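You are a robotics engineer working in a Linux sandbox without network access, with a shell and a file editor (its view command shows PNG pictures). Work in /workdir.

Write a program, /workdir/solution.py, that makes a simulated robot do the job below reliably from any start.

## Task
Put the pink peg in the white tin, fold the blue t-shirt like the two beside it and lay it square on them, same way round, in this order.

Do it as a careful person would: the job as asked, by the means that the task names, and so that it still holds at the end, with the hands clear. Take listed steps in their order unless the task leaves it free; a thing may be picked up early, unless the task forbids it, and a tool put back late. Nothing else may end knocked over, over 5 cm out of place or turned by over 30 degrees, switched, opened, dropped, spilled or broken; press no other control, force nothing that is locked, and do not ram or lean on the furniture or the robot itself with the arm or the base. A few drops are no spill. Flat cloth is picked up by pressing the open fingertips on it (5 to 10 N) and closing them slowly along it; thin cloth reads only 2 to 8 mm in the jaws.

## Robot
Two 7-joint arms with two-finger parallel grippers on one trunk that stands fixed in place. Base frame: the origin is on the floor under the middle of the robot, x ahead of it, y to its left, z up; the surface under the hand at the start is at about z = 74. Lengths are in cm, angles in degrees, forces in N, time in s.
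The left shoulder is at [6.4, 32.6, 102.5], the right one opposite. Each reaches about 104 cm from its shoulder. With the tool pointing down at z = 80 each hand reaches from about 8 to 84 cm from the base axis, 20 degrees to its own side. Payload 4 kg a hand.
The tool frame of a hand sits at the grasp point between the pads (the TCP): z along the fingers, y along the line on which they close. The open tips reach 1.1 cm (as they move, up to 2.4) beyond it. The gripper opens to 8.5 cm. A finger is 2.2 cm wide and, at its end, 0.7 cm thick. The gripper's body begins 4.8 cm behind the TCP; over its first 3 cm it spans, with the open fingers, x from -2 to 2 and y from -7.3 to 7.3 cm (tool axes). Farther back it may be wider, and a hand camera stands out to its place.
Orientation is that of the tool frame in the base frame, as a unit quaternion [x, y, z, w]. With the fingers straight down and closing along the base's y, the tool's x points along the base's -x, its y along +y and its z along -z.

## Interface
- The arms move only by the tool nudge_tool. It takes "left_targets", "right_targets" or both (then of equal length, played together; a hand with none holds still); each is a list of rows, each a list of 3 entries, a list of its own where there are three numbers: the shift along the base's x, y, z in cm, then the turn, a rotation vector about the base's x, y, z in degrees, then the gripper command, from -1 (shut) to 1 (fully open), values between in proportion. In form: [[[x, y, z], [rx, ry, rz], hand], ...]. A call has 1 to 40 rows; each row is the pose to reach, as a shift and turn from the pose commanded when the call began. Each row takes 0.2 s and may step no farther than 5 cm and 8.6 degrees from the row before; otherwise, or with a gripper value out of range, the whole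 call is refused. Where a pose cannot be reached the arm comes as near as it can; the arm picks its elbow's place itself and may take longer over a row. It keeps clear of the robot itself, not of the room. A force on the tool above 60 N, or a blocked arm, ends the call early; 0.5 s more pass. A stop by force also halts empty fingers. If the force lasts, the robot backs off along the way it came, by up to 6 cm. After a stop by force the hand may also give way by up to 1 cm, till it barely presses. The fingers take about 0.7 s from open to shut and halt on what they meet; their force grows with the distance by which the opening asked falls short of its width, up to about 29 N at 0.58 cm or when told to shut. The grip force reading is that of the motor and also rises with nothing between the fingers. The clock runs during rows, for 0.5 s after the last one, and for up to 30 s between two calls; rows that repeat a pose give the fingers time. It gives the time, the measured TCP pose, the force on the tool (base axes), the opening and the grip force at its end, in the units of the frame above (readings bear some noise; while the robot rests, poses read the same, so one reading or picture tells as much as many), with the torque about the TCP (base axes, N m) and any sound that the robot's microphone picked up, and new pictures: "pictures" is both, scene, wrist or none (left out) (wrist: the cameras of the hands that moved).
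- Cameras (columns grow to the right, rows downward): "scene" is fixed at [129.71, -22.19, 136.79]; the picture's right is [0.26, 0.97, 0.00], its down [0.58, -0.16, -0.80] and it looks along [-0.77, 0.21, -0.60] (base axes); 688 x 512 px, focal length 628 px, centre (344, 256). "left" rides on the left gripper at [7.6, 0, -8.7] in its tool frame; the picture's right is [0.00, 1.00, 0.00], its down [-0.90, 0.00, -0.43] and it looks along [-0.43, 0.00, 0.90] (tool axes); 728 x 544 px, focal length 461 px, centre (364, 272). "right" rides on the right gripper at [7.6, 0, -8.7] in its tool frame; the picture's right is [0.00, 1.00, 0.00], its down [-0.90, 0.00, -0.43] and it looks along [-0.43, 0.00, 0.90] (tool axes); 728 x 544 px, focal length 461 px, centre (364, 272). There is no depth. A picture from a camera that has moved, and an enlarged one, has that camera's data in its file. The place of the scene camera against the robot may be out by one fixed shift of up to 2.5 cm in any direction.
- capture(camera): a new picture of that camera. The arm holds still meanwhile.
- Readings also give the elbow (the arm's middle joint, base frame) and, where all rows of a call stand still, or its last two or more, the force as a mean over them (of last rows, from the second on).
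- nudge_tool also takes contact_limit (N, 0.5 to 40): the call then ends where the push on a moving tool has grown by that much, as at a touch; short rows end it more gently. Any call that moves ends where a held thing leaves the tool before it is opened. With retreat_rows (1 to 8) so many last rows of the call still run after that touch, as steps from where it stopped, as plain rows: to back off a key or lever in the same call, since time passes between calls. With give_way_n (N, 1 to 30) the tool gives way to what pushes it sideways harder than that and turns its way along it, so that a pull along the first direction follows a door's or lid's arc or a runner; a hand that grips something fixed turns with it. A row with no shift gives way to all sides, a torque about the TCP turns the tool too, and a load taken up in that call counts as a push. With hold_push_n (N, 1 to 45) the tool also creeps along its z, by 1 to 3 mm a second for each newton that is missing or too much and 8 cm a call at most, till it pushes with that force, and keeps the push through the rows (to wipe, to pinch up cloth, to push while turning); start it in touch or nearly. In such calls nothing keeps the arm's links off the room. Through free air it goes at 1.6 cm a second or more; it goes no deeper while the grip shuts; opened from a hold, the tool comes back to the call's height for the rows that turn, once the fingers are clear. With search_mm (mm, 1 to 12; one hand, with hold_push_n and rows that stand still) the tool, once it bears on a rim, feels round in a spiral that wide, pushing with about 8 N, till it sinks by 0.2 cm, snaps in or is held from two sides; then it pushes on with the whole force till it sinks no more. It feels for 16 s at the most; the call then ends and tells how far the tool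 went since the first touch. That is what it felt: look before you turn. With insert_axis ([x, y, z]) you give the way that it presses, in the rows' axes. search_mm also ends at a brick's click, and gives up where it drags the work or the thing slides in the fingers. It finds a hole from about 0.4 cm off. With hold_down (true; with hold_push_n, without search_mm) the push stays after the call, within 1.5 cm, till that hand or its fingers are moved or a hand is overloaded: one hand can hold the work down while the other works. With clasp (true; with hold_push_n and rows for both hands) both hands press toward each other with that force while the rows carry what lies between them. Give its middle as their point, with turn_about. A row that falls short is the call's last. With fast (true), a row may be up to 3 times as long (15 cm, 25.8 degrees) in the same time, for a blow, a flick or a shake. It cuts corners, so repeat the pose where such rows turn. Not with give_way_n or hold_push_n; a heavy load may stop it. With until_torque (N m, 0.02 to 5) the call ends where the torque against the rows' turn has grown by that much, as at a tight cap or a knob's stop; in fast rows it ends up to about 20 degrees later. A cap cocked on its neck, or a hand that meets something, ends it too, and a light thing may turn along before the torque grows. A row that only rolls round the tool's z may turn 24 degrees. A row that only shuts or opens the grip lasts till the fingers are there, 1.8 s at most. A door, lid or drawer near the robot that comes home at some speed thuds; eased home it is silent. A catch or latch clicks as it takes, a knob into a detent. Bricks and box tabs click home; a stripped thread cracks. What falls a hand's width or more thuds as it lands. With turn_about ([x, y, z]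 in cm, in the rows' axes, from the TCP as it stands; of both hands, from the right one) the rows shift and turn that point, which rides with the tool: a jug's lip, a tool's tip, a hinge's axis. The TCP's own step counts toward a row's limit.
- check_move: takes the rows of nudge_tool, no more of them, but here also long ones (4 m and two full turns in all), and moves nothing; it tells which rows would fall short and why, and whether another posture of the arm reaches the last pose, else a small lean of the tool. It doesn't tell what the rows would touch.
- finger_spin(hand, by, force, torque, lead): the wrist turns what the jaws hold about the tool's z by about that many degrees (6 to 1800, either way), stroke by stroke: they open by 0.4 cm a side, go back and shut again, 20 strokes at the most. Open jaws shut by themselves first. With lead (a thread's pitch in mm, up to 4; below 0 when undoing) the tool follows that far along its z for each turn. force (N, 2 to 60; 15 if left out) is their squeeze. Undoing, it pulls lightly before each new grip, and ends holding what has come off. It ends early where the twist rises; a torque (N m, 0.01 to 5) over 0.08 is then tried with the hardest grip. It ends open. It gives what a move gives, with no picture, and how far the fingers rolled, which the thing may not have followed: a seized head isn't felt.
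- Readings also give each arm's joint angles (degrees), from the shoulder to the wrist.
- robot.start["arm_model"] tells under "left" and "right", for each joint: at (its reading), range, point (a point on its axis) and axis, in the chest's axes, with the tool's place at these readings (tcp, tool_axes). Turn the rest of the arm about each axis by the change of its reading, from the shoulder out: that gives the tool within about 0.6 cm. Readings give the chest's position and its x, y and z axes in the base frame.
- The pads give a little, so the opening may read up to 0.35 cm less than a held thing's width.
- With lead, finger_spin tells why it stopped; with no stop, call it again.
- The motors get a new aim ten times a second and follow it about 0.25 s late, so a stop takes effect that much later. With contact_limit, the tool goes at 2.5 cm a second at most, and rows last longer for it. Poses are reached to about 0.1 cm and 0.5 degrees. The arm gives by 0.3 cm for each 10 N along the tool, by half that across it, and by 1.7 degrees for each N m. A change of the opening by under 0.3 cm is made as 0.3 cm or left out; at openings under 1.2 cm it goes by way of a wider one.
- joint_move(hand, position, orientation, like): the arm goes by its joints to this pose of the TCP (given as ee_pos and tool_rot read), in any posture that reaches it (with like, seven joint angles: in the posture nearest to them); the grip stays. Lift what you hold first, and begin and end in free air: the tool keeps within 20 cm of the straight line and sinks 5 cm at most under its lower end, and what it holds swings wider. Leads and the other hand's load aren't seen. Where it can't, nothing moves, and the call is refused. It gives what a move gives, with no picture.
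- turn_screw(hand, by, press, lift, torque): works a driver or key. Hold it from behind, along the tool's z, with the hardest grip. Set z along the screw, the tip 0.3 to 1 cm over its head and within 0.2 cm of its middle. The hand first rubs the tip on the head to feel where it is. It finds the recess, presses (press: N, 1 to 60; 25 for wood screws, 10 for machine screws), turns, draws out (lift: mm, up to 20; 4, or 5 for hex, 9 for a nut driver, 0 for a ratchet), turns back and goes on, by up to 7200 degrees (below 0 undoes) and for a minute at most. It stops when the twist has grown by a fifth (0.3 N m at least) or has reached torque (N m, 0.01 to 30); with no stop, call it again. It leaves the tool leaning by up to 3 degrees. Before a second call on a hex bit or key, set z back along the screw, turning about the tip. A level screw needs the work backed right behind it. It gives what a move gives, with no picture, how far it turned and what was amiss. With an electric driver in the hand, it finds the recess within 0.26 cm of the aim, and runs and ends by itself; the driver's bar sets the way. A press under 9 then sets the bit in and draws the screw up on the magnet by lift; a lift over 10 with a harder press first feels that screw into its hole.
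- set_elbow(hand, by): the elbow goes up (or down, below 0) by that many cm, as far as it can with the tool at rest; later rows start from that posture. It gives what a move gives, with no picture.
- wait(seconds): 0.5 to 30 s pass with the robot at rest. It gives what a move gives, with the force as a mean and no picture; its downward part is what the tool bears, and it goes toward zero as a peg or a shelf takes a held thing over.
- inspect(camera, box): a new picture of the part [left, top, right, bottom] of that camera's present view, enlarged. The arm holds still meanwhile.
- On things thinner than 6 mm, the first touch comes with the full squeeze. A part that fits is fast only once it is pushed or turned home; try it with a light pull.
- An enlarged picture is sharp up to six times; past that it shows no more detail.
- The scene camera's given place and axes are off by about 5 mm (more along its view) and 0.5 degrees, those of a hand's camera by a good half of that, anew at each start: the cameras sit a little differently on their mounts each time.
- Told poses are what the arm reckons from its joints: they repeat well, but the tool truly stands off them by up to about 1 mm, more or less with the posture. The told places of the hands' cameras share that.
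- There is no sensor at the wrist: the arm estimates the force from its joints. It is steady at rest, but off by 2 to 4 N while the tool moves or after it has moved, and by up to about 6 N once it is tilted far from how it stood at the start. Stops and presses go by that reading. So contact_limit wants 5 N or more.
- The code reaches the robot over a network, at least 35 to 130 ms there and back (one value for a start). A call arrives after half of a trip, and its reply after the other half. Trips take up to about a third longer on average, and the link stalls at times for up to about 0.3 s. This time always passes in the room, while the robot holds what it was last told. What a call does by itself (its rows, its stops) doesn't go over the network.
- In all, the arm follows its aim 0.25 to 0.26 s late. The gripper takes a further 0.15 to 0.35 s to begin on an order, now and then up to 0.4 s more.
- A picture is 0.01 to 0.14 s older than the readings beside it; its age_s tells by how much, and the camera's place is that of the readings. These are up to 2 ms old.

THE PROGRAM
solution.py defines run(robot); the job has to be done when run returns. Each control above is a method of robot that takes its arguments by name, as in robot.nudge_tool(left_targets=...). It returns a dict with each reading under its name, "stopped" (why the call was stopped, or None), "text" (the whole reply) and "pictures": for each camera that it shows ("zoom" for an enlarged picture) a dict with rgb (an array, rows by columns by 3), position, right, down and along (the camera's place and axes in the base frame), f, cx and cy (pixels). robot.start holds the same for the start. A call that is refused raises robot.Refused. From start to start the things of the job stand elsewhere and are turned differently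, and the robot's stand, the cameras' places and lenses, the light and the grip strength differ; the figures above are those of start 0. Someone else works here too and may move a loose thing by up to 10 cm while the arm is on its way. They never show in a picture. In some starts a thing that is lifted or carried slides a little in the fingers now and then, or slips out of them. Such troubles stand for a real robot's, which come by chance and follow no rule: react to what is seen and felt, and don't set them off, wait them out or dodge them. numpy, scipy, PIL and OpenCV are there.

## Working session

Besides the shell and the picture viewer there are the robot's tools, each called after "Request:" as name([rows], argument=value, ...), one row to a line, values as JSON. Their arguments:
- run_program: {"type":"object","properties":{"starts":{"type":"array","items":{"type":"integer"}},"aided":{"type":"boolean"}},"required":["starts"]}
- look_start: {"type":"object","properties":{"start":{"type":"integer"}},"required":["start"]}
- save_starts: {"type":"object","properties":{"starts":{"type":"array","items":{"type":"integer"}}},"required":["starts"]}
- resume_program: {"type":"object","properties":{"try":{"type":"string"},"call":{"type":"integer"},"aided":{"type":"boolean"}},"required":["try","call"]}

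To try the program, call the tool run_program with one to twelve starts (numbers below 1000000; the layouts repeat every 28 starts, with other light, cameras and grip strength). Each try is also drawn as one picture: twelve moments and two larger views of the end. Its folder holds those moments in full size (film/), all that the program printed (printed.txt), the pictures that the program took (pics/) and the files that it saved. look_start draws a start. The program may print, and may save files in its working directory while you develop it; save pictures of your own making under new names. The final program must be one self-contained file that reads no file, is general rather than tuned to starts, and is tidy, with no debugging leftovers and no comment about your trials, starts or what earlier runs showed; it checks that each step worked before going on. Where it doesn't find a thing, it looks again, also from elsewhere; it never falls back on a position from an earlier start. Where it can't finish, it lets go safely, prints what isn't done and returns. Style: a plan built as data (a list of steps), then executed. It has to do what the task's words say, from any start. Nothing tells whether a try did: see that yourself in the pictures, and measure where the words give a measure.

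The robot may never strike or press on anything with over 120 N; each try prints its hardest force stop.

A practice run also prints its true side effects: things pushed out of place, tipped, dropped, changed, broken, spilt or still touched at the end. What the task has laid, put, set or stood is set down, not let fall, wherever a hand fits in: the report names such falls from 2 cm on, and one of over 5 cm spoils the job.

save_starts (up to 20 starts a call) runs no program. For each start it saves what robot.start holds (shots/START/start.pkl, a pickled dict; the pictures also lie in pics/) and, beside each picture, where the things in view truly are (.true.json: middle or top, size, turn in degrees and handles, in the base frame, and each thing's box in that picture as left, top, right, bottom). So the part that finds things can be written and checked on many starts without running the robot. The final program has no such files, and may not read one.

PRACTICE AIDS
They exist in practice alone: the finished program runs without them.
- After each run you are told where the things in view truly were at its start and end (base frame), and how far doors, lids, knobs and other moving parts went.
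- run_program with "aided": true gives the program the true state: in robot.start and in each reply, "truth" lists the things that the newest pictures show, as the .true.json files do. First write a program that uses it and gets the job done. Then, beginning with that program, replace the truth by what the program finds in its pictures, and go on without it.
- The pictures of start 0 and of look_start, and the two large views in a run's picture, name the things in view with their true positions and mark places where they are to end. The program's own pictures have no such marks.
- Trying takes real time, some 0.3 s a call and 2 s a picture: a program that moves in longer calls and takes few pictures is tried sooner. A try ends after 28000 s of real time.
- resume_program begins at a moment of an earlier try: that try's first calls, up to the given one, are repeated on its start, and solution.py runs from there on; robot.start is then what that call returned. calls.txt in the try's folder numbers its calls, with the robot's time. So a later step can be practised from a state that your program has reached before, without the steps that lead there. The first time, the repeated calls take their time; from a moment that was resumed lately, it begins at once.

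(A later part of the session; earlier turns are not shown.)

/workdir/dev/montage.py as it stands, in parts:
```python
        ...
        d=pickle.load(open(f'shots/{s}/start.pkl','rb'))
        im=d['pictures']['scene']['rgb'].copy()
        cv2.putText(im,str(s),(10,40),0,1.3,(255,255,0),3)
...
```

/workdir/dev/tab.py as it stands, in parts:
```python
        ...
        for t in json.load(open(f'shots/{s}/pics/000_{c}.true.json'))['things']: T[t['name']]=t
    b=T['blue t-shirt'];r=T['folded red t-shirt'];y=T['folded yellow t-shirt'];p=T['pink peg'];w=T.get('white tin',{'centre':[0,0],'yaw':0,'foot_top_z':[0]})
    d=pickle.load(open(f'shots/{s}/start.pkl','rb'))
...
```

View /workdir/runs/003_start14/pics/000_left.png

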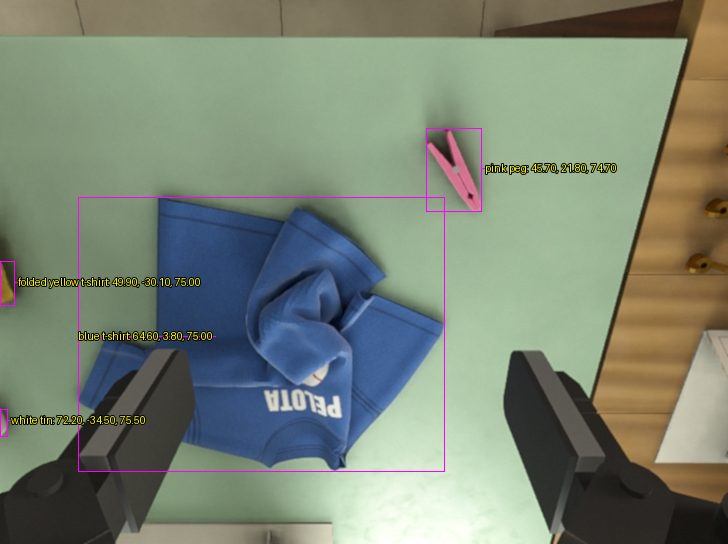

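```bash
cd /workdir; cat > dev/lib0.py <<'E'
import numpy as np, cv2, pickle, json, time
from scipy.spatial.transform import Rotation as Rot
HANDS=('left','right')
DOWN=np.diag([-1.,1.,-1.])
def rv(v): return Rot.from_rotvec(np.radians(v)).as_matrix()
def tool(yaw=0.,tilt=0.,toward=0.):
    """fingers down, turned by yaw; then fingers leaned by tilt toward the heading 'toward'"""
    a=np.radians(toward)
    return rv(tilt*np.array([np.sin(a),-np.cos(a),0.]))@rv([0,0,yaw])@DOWN
def gcmd(w): return float(np.clip(w/8.5*2-1,-1,1))
class Bot:
    def __init__(s,robot):
        s.r=robot; s.last=robot.start; s.n=0
        s.w={h:(8.5 if s.last[h+'_gripper_width']>8 else (0 if s.last[h+'_gripper_width']<1.2 else s.last[h+'_gripper_width'])) for h in HANDS}
    def pos(s,h): return np.array(s.last[h+'_ee_pos'],float)
    def rot(s,h): return Rot.from_quat(s.last[h+'_tool_rot']).as_matrix()
    def report(s,tag=''):
        L=s.last
        print(f"[{tag}] t={L['t']:.1f} stop={L['stopped']}",*[f"| {h[0]} p={np.round(L[h+'_ee_pos'],1).tolist()} F={L[h+'_contact_force']} w={L[h+'_gripper_width']} j={np.round(L[h+'_joint angles']).astype(int).tolist()}" for h in HANDS])
    def play(s,paths,tag='',**kw):
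        """paths: hand -> list of (p,R,w), one per row"""
        n=len(next(iter(paths.values())))
        base={h:(s.pos(h),s.rot(h)) for h in paths}
        for a in range(0,n,40):
            args={}
            for h,P in paths.items():
                p0,R0=base[h]
                args[h+'_targets']=[[(np.array(p)-p0).tolist(),np.degrees(Rot.from_matrix(R@R0.T).as_rotvec()).tolist(),gcmd(w)] for p,R,w in P[a:a+40]]
                base[h]=(np.array(P[a:a+40][-1][0]),P[a:a+40][-1][1]); s.w[h]=P[a:a+40][-1][2]
            s.last=s.r.nudge_tool(**args,**kw)
            if s.last['stopped']: break
        s.report(tag)
        return s.last
    def go(s,step=4.5,tag='',hold=0,turn=8.0,ease=False,**kw):
        """left=/right= list of waypoints (p,R,w) (None keeps)"""
        W={h:kw.pop(h) for h in HANDS if h in kw}
        W={h:([v] if isinstance(v,tuple) else v) for h,v in W.items()}
        cur={h:(s.pos(h),s.rot(h),s.w[h]) for h in W}
        paths={h:[] for h in W}
        for i in range(max(len(v) for v in W.values())):
            nx={}
            n=1
            for h in W:
                t=tuple(W[h][min(i,len(W[h])-1)])+(None,None)
                nx[h]=tuple(cur[h][k] if t[k] is None else t[k] for k in range(3))
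                nx[h]=(np.array(nx[h][0],float),)+nx[h][1:]
                ang=np.degrees(Rot.from_matrix(nx[h][1]@cur[h][1].T).magnitude())
                n=max(n,int(np.ceil(np.linalg.norm(nx[h][0]-cur[h][0])/step)),int(np.ceil(ang/turn)))
            for h in W:
                v=Rot.from_matrix(nx[h][1]@cur[h][1].T).as_rotvec()
                for k in range(1,n+1):
                    u=k/n
                    paths[h].append((cur[h][0]+(nx[h][0]-cur[h][0])*u,Rot.from_rotvec(v*u).as_matrix()@cur[h][1],cur[h][2]+(nx[h][2]-cur[h][2])*u))
            cur=nx
        for h in W: paths[h]+=[paths[h][-1]]*hold
        return s.play(paths,tag,**kw)
    def grip(s,rows=1,tag='grip',hold=0,**kw):
        W={h:kw.pop(h) for h in HANDS if h in kw}
        return s.play({h:[(s.pos(h),s.rot(h),s.w[h]+(w-s.w[h])*min(1,k/rows)) for k in range(1,rows+1+hold)] for h,w in W.items()},tag,**kw)
    def shot(s,cam,name=None):
        d=s.r.capture(camera=cam); P=d['pictures'][cam]
        s.n+=1
        pickle.dump(P,open(f'{name or s.n}_{cam}.pkl','wb'))
        for t in d.get('truth',[]) if isinstance(d.get('truth',[]),list) else d['truth'].get('things',[]):
            if t['name']=='blue t-shirt': print('   truth',name,{k:v for k,v in t.items() if k not in('box','name')})
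        return P
def project(P,X):
    d=np.asarray(X,float)-P['position']
    z=d@P['along']
    return np.stack([P['cx']+P['f']*(d@P['right'])/z,P['cy']+P['f']*(d@P['down'])/z],-1)
def backproject(P,uv,z):
    uv=np.asarray(uv,float)
    d=P['along']+((uv[...,0]-P['cx'])/P['f'])[...,None]*P['right']+((uv[...,1]-P['cy'])/P['f'])[...,None]*P['down']
    return P['position']+d*((z-P['position'][2])/d[...,2])[...,None]
def ortho(P,z=74.2,x=(30,100),y=(-50,55),res=0.125):
    xs=np.arange(x[0],x[1],res); ys=np.arange(y[0],y[1],res)
    X=np.stack(np.broadcast_arrays(xs[:,None],ys[None,:],z),-1)
    uv=project(P,X).astype(np.float32)
    return cv2.remap(P['rgb'],uv[...,0],uv[...,1],cv2.INTER_LINEAR)
def grid(im,x=(30,100),y=(-50,55),res=0.125):
    im=im.copy(); o=im.copy()
    for a in range(int(np.ceil(x[0]/10)*10),int(x[1]),10):
        r=int((a-x[0])/res); cv2.line(o,(0,r),(im.shape[1],r),(255,255,0),1); cv2.putText(im,str(a),(0,r-2),0,.4,(255,255,0),1); cv2.putText(o,str(a),(0,r-2),0,.4,(255,255,0),1)
    for a in range(int(np.ceil(y[0]/10)*10),int(y[1]),10):
        c=int((a-y[0])/res); cv2.line(o,(c,0),(c,im.shape[0]),(255,255,0),1); cv2.putText(im,str(a),(c+2,12),0,.4,(255,255,0),1); cv2.putText(o,str(a),(c+2,12),0,.4,(255,255,0),1)
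    return cv2.addWeighted(im,.7,o,.3,0)
E
cat > dev/e1.py <<'E'
def run(robot):
    b=Bot(robot)
    print(robot.start.get('truth'))
    b.go(left=([52,12,118],tool(0,-15)),right=([48,-30,112],tool(0,-15)),tag='look')
    b.shot('left','a'); b.shot('right','a')
    print(robot.check_move(left_targets=[[[20,-10,-40],[0,0,0],1]])['text'])
    T=[t for t in robot.start['truth'] if t['name']=='blue t-shirt'][0] if isinstance(robot.start['truth'],list) else None
    oc=np.array(T['own_corners'])
    c=np.array(T['centre'])
    pl=oc[0]+np.array([0.5,-3,0]); pr=oc[1]+np.array([2,1.5,0])
    b.go(left=([pl[0],pl[1],82],tool(-20),4),right=([pr[0],pr[1],82],tool(30),4),tag='above')
    b.shot('left','b'); b.shot('right','b')
    b.go(left=([pl[0],pl[1],77],None,4),right=([pr[0],pr[1],77],None,4),tag='low')
    b.grip(left=4,right=4,hold=6,hold_push_n=7,tag='press')
    print(b.last['text'])
    b.shot('left','c'); b.shot('right','c')
    b.grip(left=0,right=0,rows=8,hold=3,hold_push_n=7,tag='close')
    print(b.last['text'])
    b.shot('left','d'); b.shot('right','d')
    b.go(left=(b.pos('left')+[0,0,8],),right=(b.pos('right')+[0,0,8],),step=2,tag='lift')
    b.shot('scene','e')
    b.go(left=([58,25,125],tool(0)),right=([58,0,125],tool(0)),step=3,tag='lift')
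    b.shot('scene','f');b.shot('left','f')
E
cat dev/lib0.py dev/e1.py > solution.py
```

```text
(no output)
```

Request:
run_program(starts=[14], aided=true)

```text
start 14: the program ran to its end; ended at 25 s after 19 calls; force stops 0; side effects: pelota tee is still touched; picture: runs/004_start14/film.png
truly, at the start (base frame, cm): pink peg middle [45.7, 21.8, 74.7], turned 33.0 degrees; pelota tin top [72.2, -34.5, 74.4], turned -90.0 degrees; blue t-shirt middle [64.6, 3.8, 75.0], its own corners (two of the hem, then the upper outer ends) [[56.2, 15.9, 74.2], [48.2, -5.3, 74.2], [73.1, -18.1, 74.3], [62.9, 21.9, 74.1]], the middle of its top edge [80.9, 7.3, 74.2], 58% lying open; folded red t-shirt middle [48.9, -30.5, 77.1], turned -89.0 degrees; folded yellow t-shirt middle [49.9, -30.1, 75.0], turned -91.0 degrees; white tin middle [72.2, -34.5, 75.5], turned -90.0 degrees
truly, at the end (base frame, cm): pink peg middle [45.7, 21.8, 74.7], turned 33.0 degrees; pelota tin top [72.2, -34.5, 74.4], turned -90.0 degrees; blue t-shirt middle [58.1, 12.3, 92.5], its own corners (two of the hem, then the upper outer ends) [[56.3, 23.0, 114.0], [55.3, -1.0, 113.1], [54.9, -1.9, 77.9], [60.8, 27.1, 81.1]], the middle of its top edge [63.0, 13.7, 74.2], 23% lying open
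0, 30.0, 49.7, 155.8]
left_elbow: [39.61, 29.99, 127.6]
right_ee_pos: [50.26, -3.61, 76.64]
right_tool_rot: [-0.257, 0.966, -0.002, 0.002]
right_contact_force: [0.6, 1.9, 6.9]
right_mean force: [0.28, 2.28, 7.08]
right_ft_torque: [-0.28, 0.02, 0.14]
right_gripper_width: 0.28
right_grip_force: 25.2
right_joint angles: [6.1, 61.5, -52.8, 87.0, 54.6, 59.7, 136.3]
right_elbow: [42.62, -29.9, 123.01]
left joints allow a turn about the tool's z of: [40.0, -360.0]
right joints allow a turn about the tool's z of: [360.0, -50.0]
chest position: [-0.02, 0.01, 102.47]
chest axes: [[1.0, 0.0, 0.0002], [0.0, 1.0, 0.0], [-0.0002, 0.0, 1.0]]
   truth d {'centre': [64.4, 3.9, 75.0], 'corners': [[49.0, -4.4, 74.8], [72.1, -18.8, 74.3], [81.5, 11.9, 74.8], [60.0, 20.6, 74.3]], 'top_z': 79.9, 'own_corners': [[55.7, 13.4, 74.2], [49.6, -3.9, 75.6], [73.1, -18.1, 74.2], [61.2, 20.7, 74.2]], 'lies_open': 0.56, 'neck': [80.9, 7.3, 74.2]}
   truth d {'centre': [64.4, 3.9, 75.0], 'corners': [[49.0, -4.4, 74.8], [72.1, -18.8, 74.3], [81.5, 11.9, 74.8], [60.0, 20.6, 74.3]], 'top_z': 79.9, 'own_corners': [[55.7, 13.4, 74.2], [49.6, -3.9, 75.6], [73.1, -18.1, 74.2], [61.2, 20.7, 74.2]], 'lies_open': 0.56, 'neck': [80.9, 7.3, 74.2]}
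[lift] t=19.8 stop=None | l p=[56.7, 12.9, 84.2] F=[-1.6, -1.6, -1.6] w=0.47 j=[4, 48, -32, 81, 27, 59, 158] | r p=[50.1, -3.8, 84.1] F=[0.0, 1.0, -0.3] w=0.28 j=[5, 55, -57, 84, 49, 67, 140]
   truth e {'centre': [63.3, 3.9, 76.2], 'corners': [[48.6, -4.1, 81.4], [72.2, -18.8, 74.3], [79.5, 13.5, 74.2], [57.7, 17.1, 74.2]], 'top_z': 83.4, 'own_corners': [[55.6, 13.6, 81.7], [49.5, -4.1, 83.0], [73.2, -18.0, 74.2], [57.7, 17.1, 74.2]], 'lies_open': 0.57, 'neck': [80.3, 7.7, 74.2]}
[lift] t=24.3 stop=None | l p=[57.7, 22.6, 116.8] F=[-1.0, -1.2, -1.7] w=0.45 j=[0, 36, -33, 38, 19, 110, 163] | r p=[56.0, -0.9, 114.2] F=[-0.8, 2.3, 0.6] w=0.28 j=[31, 49, -15, 14, 13, 117, 153]
   truth f {'centre': [58.0, 12.4, 92.5], 'corners': [[54.5, 28.6, 81.4], [54.2, -1.2, 78.9], [60.2, -4.3, 77.0], [61.5, 29.0, 82.4]], 'top_z': 115.7, 'own_corners': [[56.3, 23.0, 114.0], [55.3, -1.0, 113.1], [54.3, -1.1, 78.1], [60.4, 28.9, 81.3]], 'lies_open': 0.23, 'neck': [63.0, 13.7, 74.2]}
   truth f {'centre': [58.1, 12.3, 92.5], 'corners': [[55.3, 29.4, 81.4], [54.7, -1.7, 78.8], [60.7, -4.4, 77.1], [61.9, 27.1, 82.2]], 'top_z': 115.7, 'own_corners': [[56.3, 23.0, 114.0], [55.3, -1.0, 113.1], [54.8, -1.6, 77.9], [60.8, 27.5, 81.2]], 'lies_open': 0.23, 'neck': [63.0, 13.7, 74.2]}
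```

View /workdir/runs/004_start14/film.png

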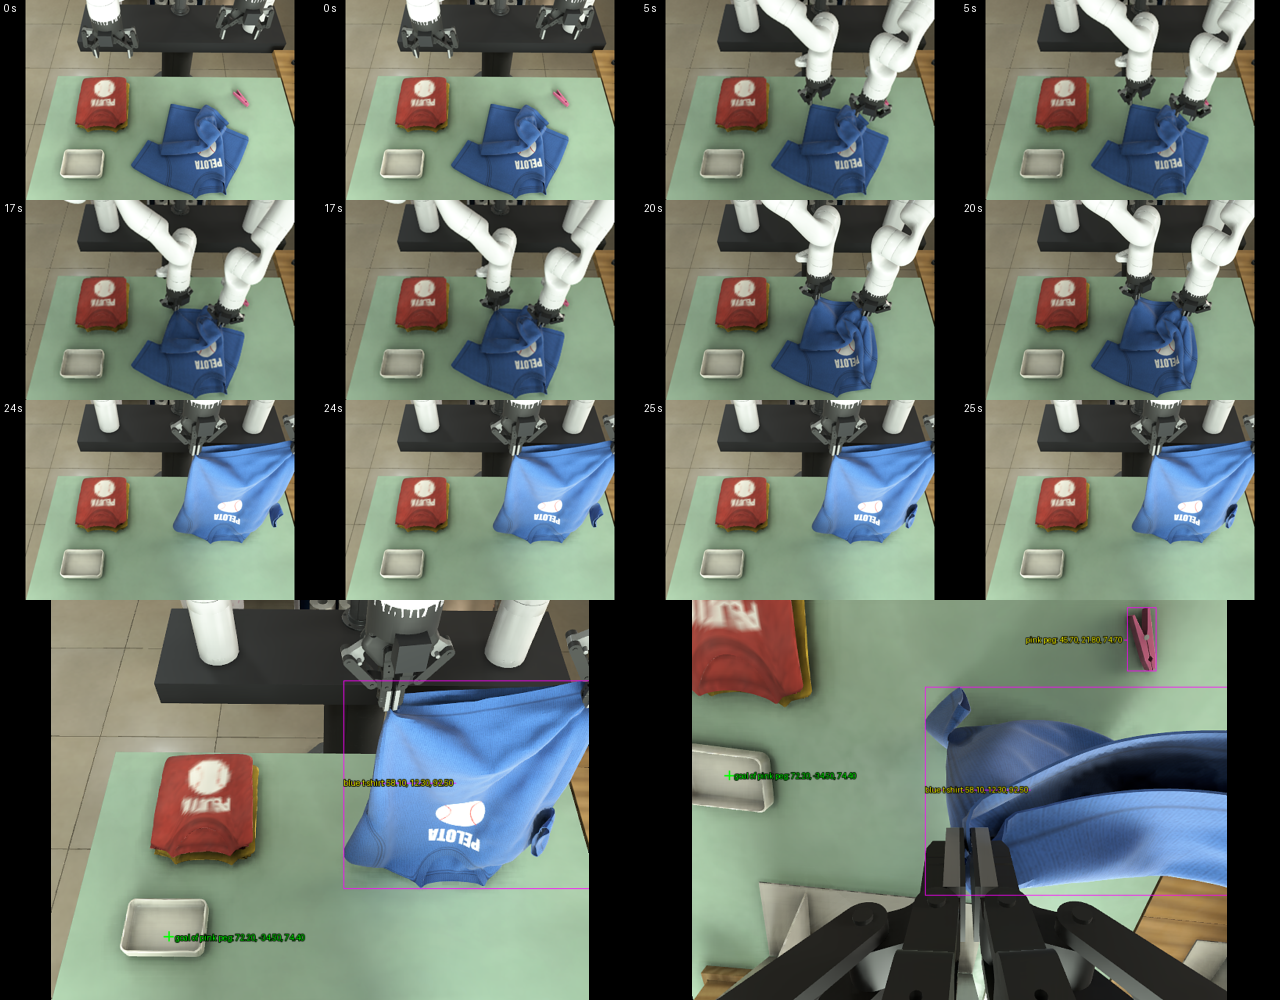

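```bash
cd /workdir/runs/004_start14; ls . pics film; cat calls.txt | cut -c1-200; grep -E '^\[|row|short|mean' printed.txt | cut -c1-260
```

```text
.:
a_left.pkl
a_right.pkl
b_left.pkl
b_right.pkl
c_left.pkl
c_right.pkl
calls.txt
d_left.pkl
d_right.pkl
e_scene.pkl
f_left.pkl
f_scene.pkl
film
film.png
pics
printed.txt
solution.py

film:
00_0s.png
01_0s.png
02_5s.png
03_5s.png
04_17s.png
05_17s.png
06_20s.png
07_20s.png
08_24s.png
09_24s.png
10_25s.png
11_25s.png

pics:
000_left.json
000_left.png
000_right.json
000_right.png
000_scene.json
000_scene.png
002_left.json
002_left.png
003_right.json
003_right.png
007_left.json
007_left.png
008_right.json
008_right.png
011_left.json
011_left.png
012_right.json
012_right.png
015_left.json
015_left.png
016_right.json
016_right.png
018_scene.json
018_scene.png
020_scene.json
020_scene.png
021_left.json
021_left.png
1 2.0 s nudge_tool
2 2.1 s capture
3 2.2 s capture
4 2.3 s check_move
5 5.4 s nudge_tool
6 5.5 s capture
7 5.6 s capture
8 6.6 s nudge_tool
9 8.5 s nudge_tool
10 8.6 s capture
11 8.7 s capture
12 17.5 s nudge_tool
13 17.6 s capture
14 17.6 s capture
15 19.8 s nudge_tool
16 19.9 s capture
17 24.3 s nudge_tool
18 24.4 s capture
19 24.5 s capture
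[{'name': 'pink peg', 'centre': [45.7, 21.8, 74.7], 'size': [7.4, 2.2, 1.5], 'yaw': 33.0, 'tilt': 0, 'foot_top_z': [74.0, 75.5]}, {'name': 'pelota tin', 'top': [72.2, -34.5, 74.4], 'size': [12.4, 8.4], 'yaw': -90.0}, {'name': 'blue t-shirt', 'centre': [64.6, 3
[look] t=2.0 stop=None | l p=[50.1, 12.2, 115.4] F=[-2.5, -1.7, -0.8] w=8.53 j=[12, 38, -30, 38, 12, 117, 146] | r p=[48.0, -30.0, 112.0] F=[0.3, 0.6, 2.5] w=8.53 j=[-25, 38, -64, 59, 26, 113, 151]
left hand would fall short: row 1 (row 1: joint 4 at its end (1 is at the shoulder); short by 7.6 cm and 0.0 degrees; no clear posture reaches the last pose from here; it does with the tool turned by [0.0, -30.0, 0.0] degrees about the base axes)
[above] t=5.4 stop=None | l p=[56.7, 12.9, 82.0] F=[-0.9, 0.0, -0.2] w=4.05 j=[5, 49, -30, 82, 27, 56, 158] | r p=[50.3, -3.9, 82.1] F=[0.8, -0.4, 2.3] w=4.05 j=[4, 57, -57, 85, 51, 66, 139]
[low] t=6.6 stop=None | l p=[56.7, 12.9, 77.0] F=[-0.9, -1.1, 0.8] w=4.05 j=[6, 53, -28, 84, 30, 50, 156] | r p=[50.1, -3.7, 77.0] F=[0.7, 2.2, -0.3] w=4.05 j=[6, 61, -53, 87, 54, 60, 136]
[press] t=8.5 stop=None | l p=[56.7, 12.9, 76.5] F=[-2.5, 0.2, 6.7] w=4.08 j=[6, 54, -28, 84, 30, 50, 156] | r p=[50.2, -3.7, 76.4] F=[-0.9, 1.5, 6.9] w=4.08 j=[6, 62, -53, 87, 55, 59, 136]
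left_mean force: [-2.15, -0.42, 4.94]
right_mean force: [-0.44, 1.69, 4.84]
[close] t=17.5 stop=None | l p=[56.8, 12.8, 76.7] F=[-1.8, -2.3, 6.2] w=0.47 j=[6, 54, -28, 84, 30, 50, 156] | r p=[50.3, -3.6, 76.6] F=[0.6, 1.9, 6.9] w=0.28 j=[6, 62, -53, 87, 55, 60, 136]
left_mean force: [-1.93, -2.31, 7.01]
right_mean force: [0.28, 2.28, 7.08]
[lift] t=19.8 stop=None | l p=[56.7, 12.9, 84.2] F=[-1.6, -1.6, -1.6] w=0.47 j=[4, 48, -32, 81, 27, 59, 158] | r p=[50.1, -3.8, 84.1] F=[0.0, 1.0, -0.3] w=0.28 j=[5, 55, -57, 84, 49, 67, 140]
[lift] t=24.3 stop=None | l p=[57.7, 22.6, 116.8] F=[-1.0, -1.2, -1.7] w=0.45 j=[0, 36, -33, 38, 19, 110, 163] | r p=[56.0, -0.9, 114.2] F=[-0.8, 2.3, 0.6] w=0.28 j=[31, 49, -15, 14, 13, 117, 153]
```

```bash
cd /workdir; ls -l --time-style=full-iso runs/004_start14 runs/004_start14/pics runs/004_start14/film | awk '{print $7,$9}' | grep -v json | tr '\n' ' '; cat > dev/v.py <<'E'
import sys,pickle,numpy as np,cv2
sys.path.insert(0,'/workdir/dev')
from lib0 import *
# usage: v.py out cols scale files...   (prefix o: for ortho)
out,cols,sc=sys.argv[1],int(sys.argv[2]),float(sys.argv[3])
ims=[]
for f in sys.argv[4:]:
    o=f.startswith('o:'); f=f[2:] if o else f
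    if f.endswith('.pkl'): P=pickle.load(open(f,'rb'))
    else:
        P={'rgb':cv2.imread(f)[...,::-1].copy()}
        if o: P.update({k:np.array(v) for k,v in json.load(open(f[:-3]+'json')).items()})
    im=grid(ortho(P)) if o else P['rgb'].copy()
    cv2.putText(im,f.split('/')[-1][:-4],(5,im.shape[0]-8),0,.7,(255,255,255),2)
    ims.append(cv2.resize(im,None,fx=sc,fy=sc,interpolation=cv2.INTER_AREA if sc<1 else cv2.INTER_CUBIC))
H=max(i.shape[0] for i in ims);W=max(i.shape[1] for i in ims)
ims=[np.pad(i,((0,H-i.shape[0]),(0,W-i.shape[1]),(0,0))) for i in ims]
while len(ims)%cols: ims.append(np.zeros_like(ims[0]))
cv2.imwrite('/workdir/view/'+out+'.png',np.vstack([np.hstack(ims[i:i+cols]) for i in range(0,len(ims),cols)])[...,::-1])
E
cd runs/004_start14; python3 ../../dev/v.py a 2 0.9 o:a_left.pkl o:a_right.pkl c_left.pkl c_right.pkl d_left.pkl d_right.pkl
```

```text
    18:54:29.943975095 a_left.pkl 18:54:31.058111308 a_right.pkl 18:54:37.741172130 b_left.pkl 18:54:38.747680100 b_right.pkl 18:55:07.136045628 c_left.pkl 18:55:08.979613148 c_right.pkl 00:00:00.000000000 calls.txt 18:56:43.453647607 d_left.pkl 18:56:45.578550700 d_right.pkl 18:57:04.604940416 e_scene.pkl 18:57:48.408997526 f_left.pkl 18:57:46.671025779 f_scene.pkl 18:58:16.896998567 film 00:00:00.000000000 film.png 18:57:48.389100196 pics 18:57:48.408997526 printed.txt 18:54:24.383792446 solution.py       00:00:00.000000000 00_0s.png 00:00:00.000000000 01_0s.png 00:00:00.000000000 02_5s.png 00:00:00.000000000 03_5s.png 00:00:00.000000000 04_17s.png 00:00:00.000000000 05_17s.png 00:00:00.000000000 06_20s.png 00:00:00.000000000 07_20s.png 00:00:00.000000000 08_24s.png 00:00:00.000000000 09_24s.png 00:00:00.000000000 10_25s.png 00:00:00.000000000 11_25s.png       00:00:00.000000000 000_left.png 00:00:00.000000000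 000_right.png 00:00:00.000000000 000_scene.png 00:00:00.000000000 002_left.png 00:00:00.000000000 003_right.png 00:00:00.000000000 007_left.png 00:00:00.000000000 008_right.png 00:00:00.000000000 011_left.png 00:00:00.000000000 012_right.png 00:00:00.000000000 015_left.png 00:00:00.000000000 016_right.png 00:00:00.000000000 018_scene.png 00:00:00.000000000 020_scene.png 00:00:00.000000000 021_left.png 
```

View /workdir/view/a.png

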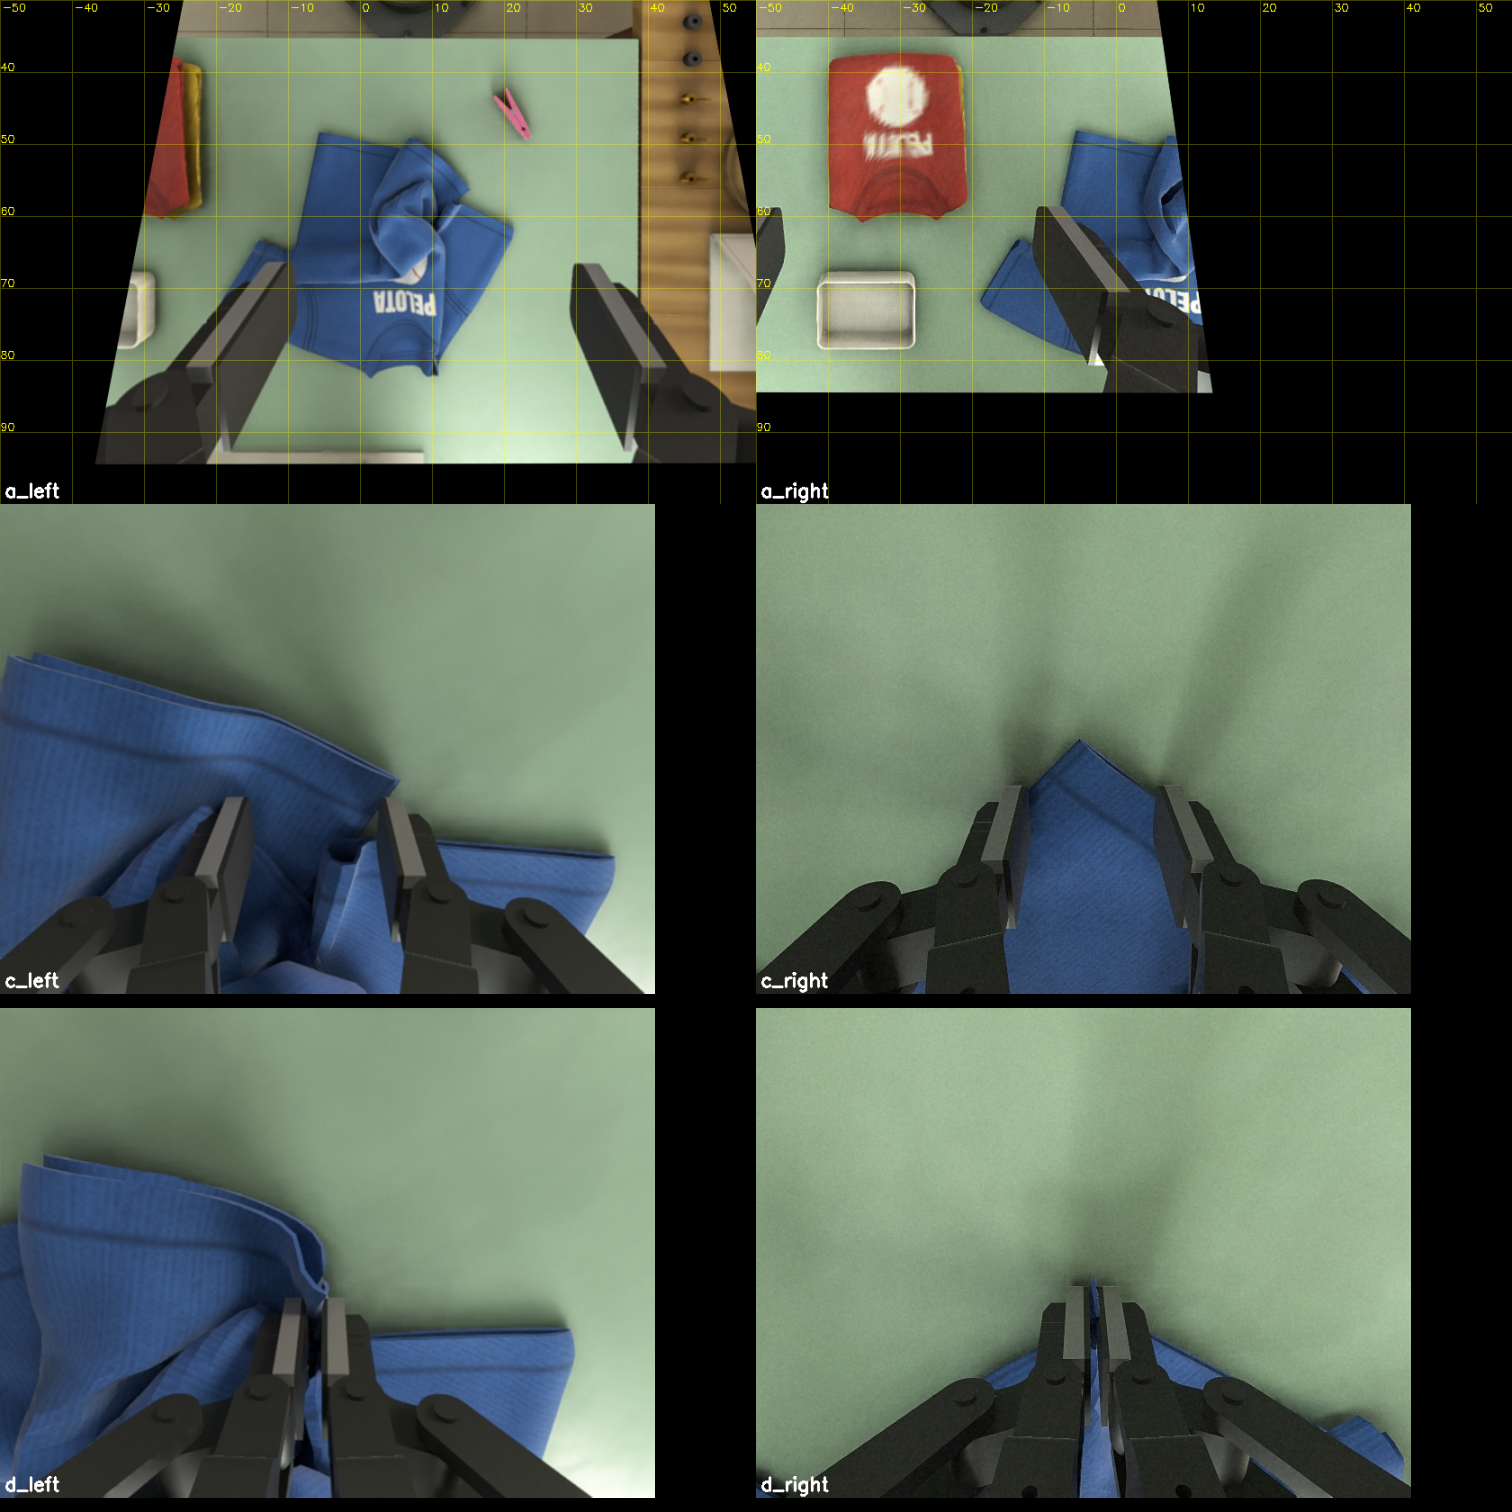

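```bash
cd /workdir; cat > dev/kin.py <<'E'
import sys; sys.path.insert(0,'/workdir/dev')
from lib0 import *
from scipy.optimize import least_squares
D=pickle.load(open('/workdir/shots/14/start.pkl','rb'))
CH=np.array(D['chest position'])
def fk(h,q,full=False):
    m=D['arm_model'][h]; R=np.eye(3); t=np.zeros(3); pts=[]
    for i in range(7):
        p=np.array(m['point'][i]); pts.append(R@p+t+CH)
        Ri=rv(np.array(m['axis'][i])*(q[i]-m['at'][i]))
        t=t+R@(p-Ri@p); R=R@Ri
    out=R@np.array(m['tcp'])+t+CH, R@np.array(m['tool_axes']).T
    return out+(pts,) if full else out
def ik(h,p,R,q0,wq=0.003):
    rg=np.array(D['arm_model'][h]['range']); q0=np.clip(q0,rg[:,0]+1,rg[:,1]-1)
    def f(q):
        a,b=fk(h,q)
        return np.r_[a-p,30*Rot.from_matrix(b@R.T).as_rotvec(),wq*(q-q0)]
    s=least_squares(f,q0,bounds=(rg[:,0],rg[:,1]))
    return s.x,np.linalg.norm(s.fun[:6])
Q0={'left':np.array([0,30,-30,70,15,80,-40.]),'right':np.array([0,30,-30,70,15,80,-40.])}
if __name__=='__main__':
    for h,s in(('left',1),('right',-1)):
        for p,t in (([58,12*s,116],25),([58,12*s,122],30),([58,0,126],35),([55,30*s,110],15),([80,0,122],60),([80,0,122],80),([84,0,76.4],25),([42,0,76.4],0)):
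            q,e=ik(h,np.array(p),tool(180,t,0),Q0[h]); print(h,p,t,np.round(q),round(e,2),np.round(fk(h,q,True)[2][3]))
E
python3 dev/kin.py
python3 - <<'E'
import sys; sys.path.insert(0,'/workdir/dev')
from lib0 import *
P=pickle.load(open('/workdir/shots/14/start.pkl','rb'))['pictures']['scene']
kw=dict(x=(42,88),y=(-24,28),res=0.05)
Q=pickle.load(open('/workdir/runs/004_start14/a_left.pkl','rb'))
cv2.imwrite('/workdir/view/a.png',grid(ortho(Q,**kw),**kw)[...,::-1])
E
```

```text
left [58, 12, 116] 25 [  8.  21. -32.  69.  26.  74. -39.] 0.0 [ 20.  32. 142.]
left [58, 12, 122] 30 [  9.  18. -32.  63.  28.  77. -38.] 0.0 [ 19.  32. 143.]
left [58, 0, 126] 35 [ 33.  27. -25.  44.  39.  88. -47.] 0.0 [ 22.  23. 140.]
left [55, 30, 110] 15 [-18.  16. -30.  82.  11.  70. -13.] 0.0 [ 17.  37. 143.]
left [80, 0, 122] 60 [ 30.  39. -13.  47.  53.  51. -54.] 0.0 [ 29.  20. 135.]
left [80, 0, 122] 80 [  23.   39.  -27.   71.  107.   48. -102.] 0.01 [ 30.  23. 136.]
left [84, 0, 76.4] 25 [ 25.  82. -16.  15.  29.  61. -33.] 0.01 [ 44.  16. 108.]
left [42, 0, 76.4] 0 [ 29.  48. -22.  97.  25.  41. -64.] 0.0 [ 33.  19. 131.]
right [58, -12, 116] 25 [  8.  21. -32.  69.  26.  74. -39.] 0.0 [ 20. -32. 142.]
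right [58, -12, 122] 30 [  9.  18. -32.  63.  28.  77. -38.] 0.0 [ 19. -32. 143.]
right [58, 0, 126] 35 [ 33.  27. -25.  44.  39.  88. -47.] 0.0 [ 22. -23. 140.]
right [55, -30, 110] 15 [-18.  16. -30.  82.  11.  70. -13.] 0.0 [ 17. -37. 143.]
right [80, 0, 122] 60 [ 30.  39. -13.  47.  53.  51. -54.] 0.0 [ 29. -20. 135.]
right [80, 0, 122] 80 [  23.   38.  -27.   71.  107.   48. -102.] 0.01 [ 30. -23. 136.]
right [84, 0, 76.4] 25 [ 25.  82. -16.  15.  29.  61. -34.] 0.01 [ 44. -16. 108.]
right [42, 0, 76.4] 0 [ 29.  48. -22.  97.  25.  41. -64.] 0.0 [ 33. -19. 131.]
```

View /workdir/view/a.png

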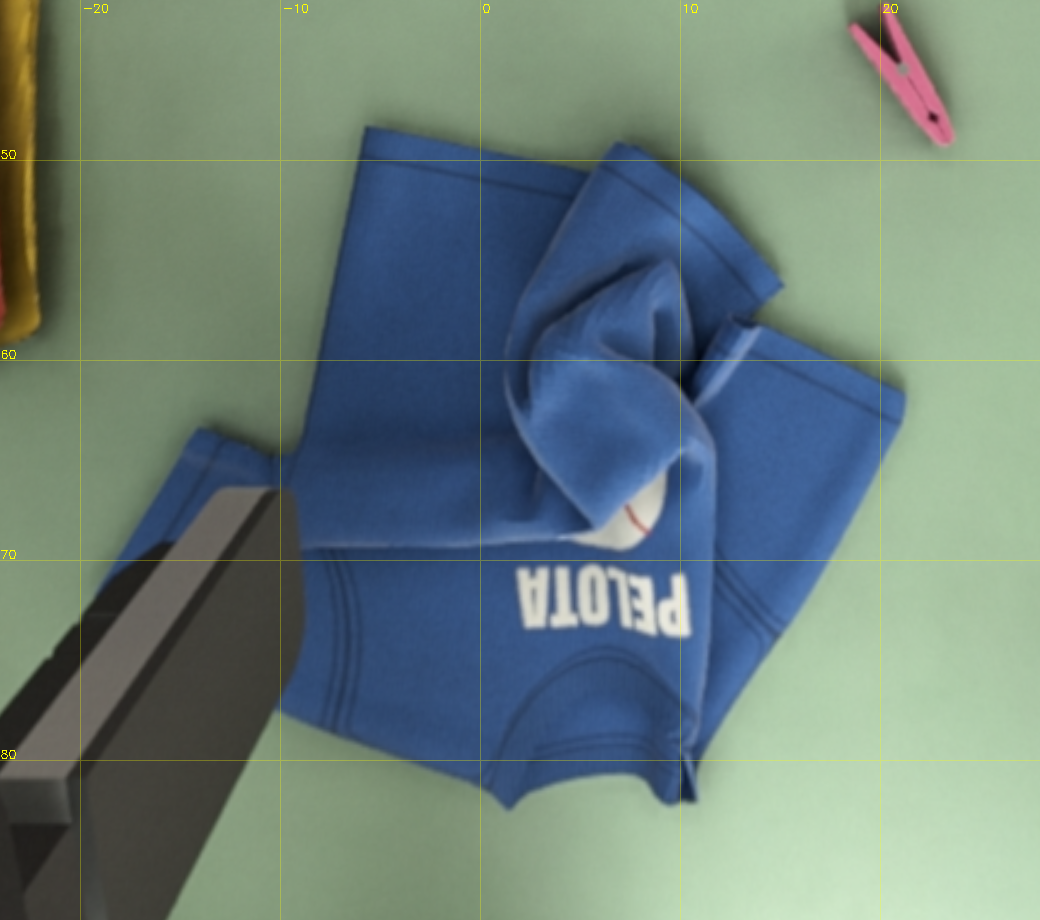

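```bash
cd /workdir; cat > dev/common.py <<'E'
def things(robot,extra=()):
    T={}
    for d in (robot.start,)+tuple(extra):
        for t in d.get('truth',[]): T[t['name']]=t
    return T
def rigid(A,B):
    A=np.array(A,float);B=np.array(B,float);a=A.mean(0);c=B.mean(0)
    H=(A-a).T@(B-c); th=np.arctan2(H[0,1]-H[1,0],H[0,0]+H[1,1]); R=np.array([[np.cos(th),-np.sin(th)],[np.sin(th),np.cos(th)]])
    return (lambda p:R@(np.array(p)-a)+c),np.degrees(th)
SH={'left':np.array([6.4,32.6]),'right':np.array([6.4,-32.6])}
def reach_tool(h,p,yaw,mint=0):
    """tool with heading yaw, leaned about its closing axis as far as needed"""
    for t in np.arange(mint,60,2.5):
        R=tool(180+yaw,t,yaw)
        if np.linalg.norm(np.array(p)-30.95*R[:,2]-np.r_[SH[h],102.5])<70.5: return R
    return R
def pinch(b,w=3.5,tag='',**W):
    b.go(**{h:[(np.r_[p[:2],80],R,w),(np.r_[p[:2],76.7],R,w)] for h,(p,R) in W.items()},tag='low')
    b.grip(**{h:w for h in W},hold=2,hold_push_n=7,tag='press')
    if tag:
        for h in W: b.shot(h,tag+'0')
    b.grip(**{h:0 for h in W},rows=1,hold_push_n=7,tag='close')
    if tag:
        for h in W: b.shot(h,tag+'1')
def normalize(b):
    for h,s in(('left',1),('right',-1)):
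        b.last=b.r.joint_move(hand=h,position=[52,30*s,112],orientation=Rot.from_matrix(tool(180,20,0)).as_quat().tolist(),like=[-18,16,-30,82,11,70,-13])
        b.report('jm')
E
cat > dev/e2.py <<'E'
def run(robot):
    b=Bot(robot); T=things(robot); print(time.time())
    normalize(b)
    oc=np.array(T['blue t-shirt']['own_corners'])[:,:2]
    f,th=rigid([[56.2,15.9],[48.2,-5.3],[73.1,-18.1],[62.9,21.9]],oc)
    py=T['folded red t-shirt']['centre'][1]; xe=(T.get('white tin',{}).get('centre') or T['pelota tin']['top'])[0]-37
    yc=py+38
    c=T['blue t-shirt']['centre']
    b.go(left=([c[0]-5,c[1]+3,120],tool(180,28,0)),right=([55,py,108],tool(180,20,0)),tag='look')
    b.shot('left','a'); b.shot('right','a')
    pl=np.r_[f([72.9,14.9]),76.4]; pr=np.r_[f([77.8,-5.9]),76.4]
    Rl=reach_tool('left',pl,th+0,10); Rr=reach_tool('right',pr,th-15,10)
    Rl=reach_tool('left',pl,th+25,10)
    b.go(left=(pl+[0,0,10],Rl,3.5),right=(pr+[0,0,10],Rr,3.5),tag='above')
    pinch(b,left=(pl,Rl),right=(pr,Rr),tag='p')
    d=12.3
    def pair(x,z,t,d=d): return dict(left=([x,yc+d,z],tool(180,t,0)),right=([x,yc-d,z],tool(180,t,0)))
    def seq(*L): return {h:[l[h] for l in L] for h in HANDS}
    xh=xe+44
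    b.go(**seq(pair(xh-6,95,35,11.5),pair(xh,122,70)),hold=3,tag='lift')
    b.shot('scene','h'); b.shot('left','h')
    b.go(**seq(pair(xh+1,115,65),pair(xh-5,110,60),pair(xe+10,81,25),pair(xe+4,77.5,20)),step=3.5,tag='lay')
    b.shot('scene','i'); b.shot('left','i')
    b.grip(left=4,right=4,tag='open')
    b.go(left=[(b.pos('left')+[-2,0,8],),([xe+22,yc,122],tool(180,28,0),8.5)],right=[(b.pos('right')+[-2,0,8],),([50,-30,105],tool(180,20,0))],tag='away')
    b.shot('left','j'); b.shot('scene','j');print(time.time())
E
cat dev/lib0.py dev/common.py dev/e2.py > solution.py
```

```text
(no output)
```

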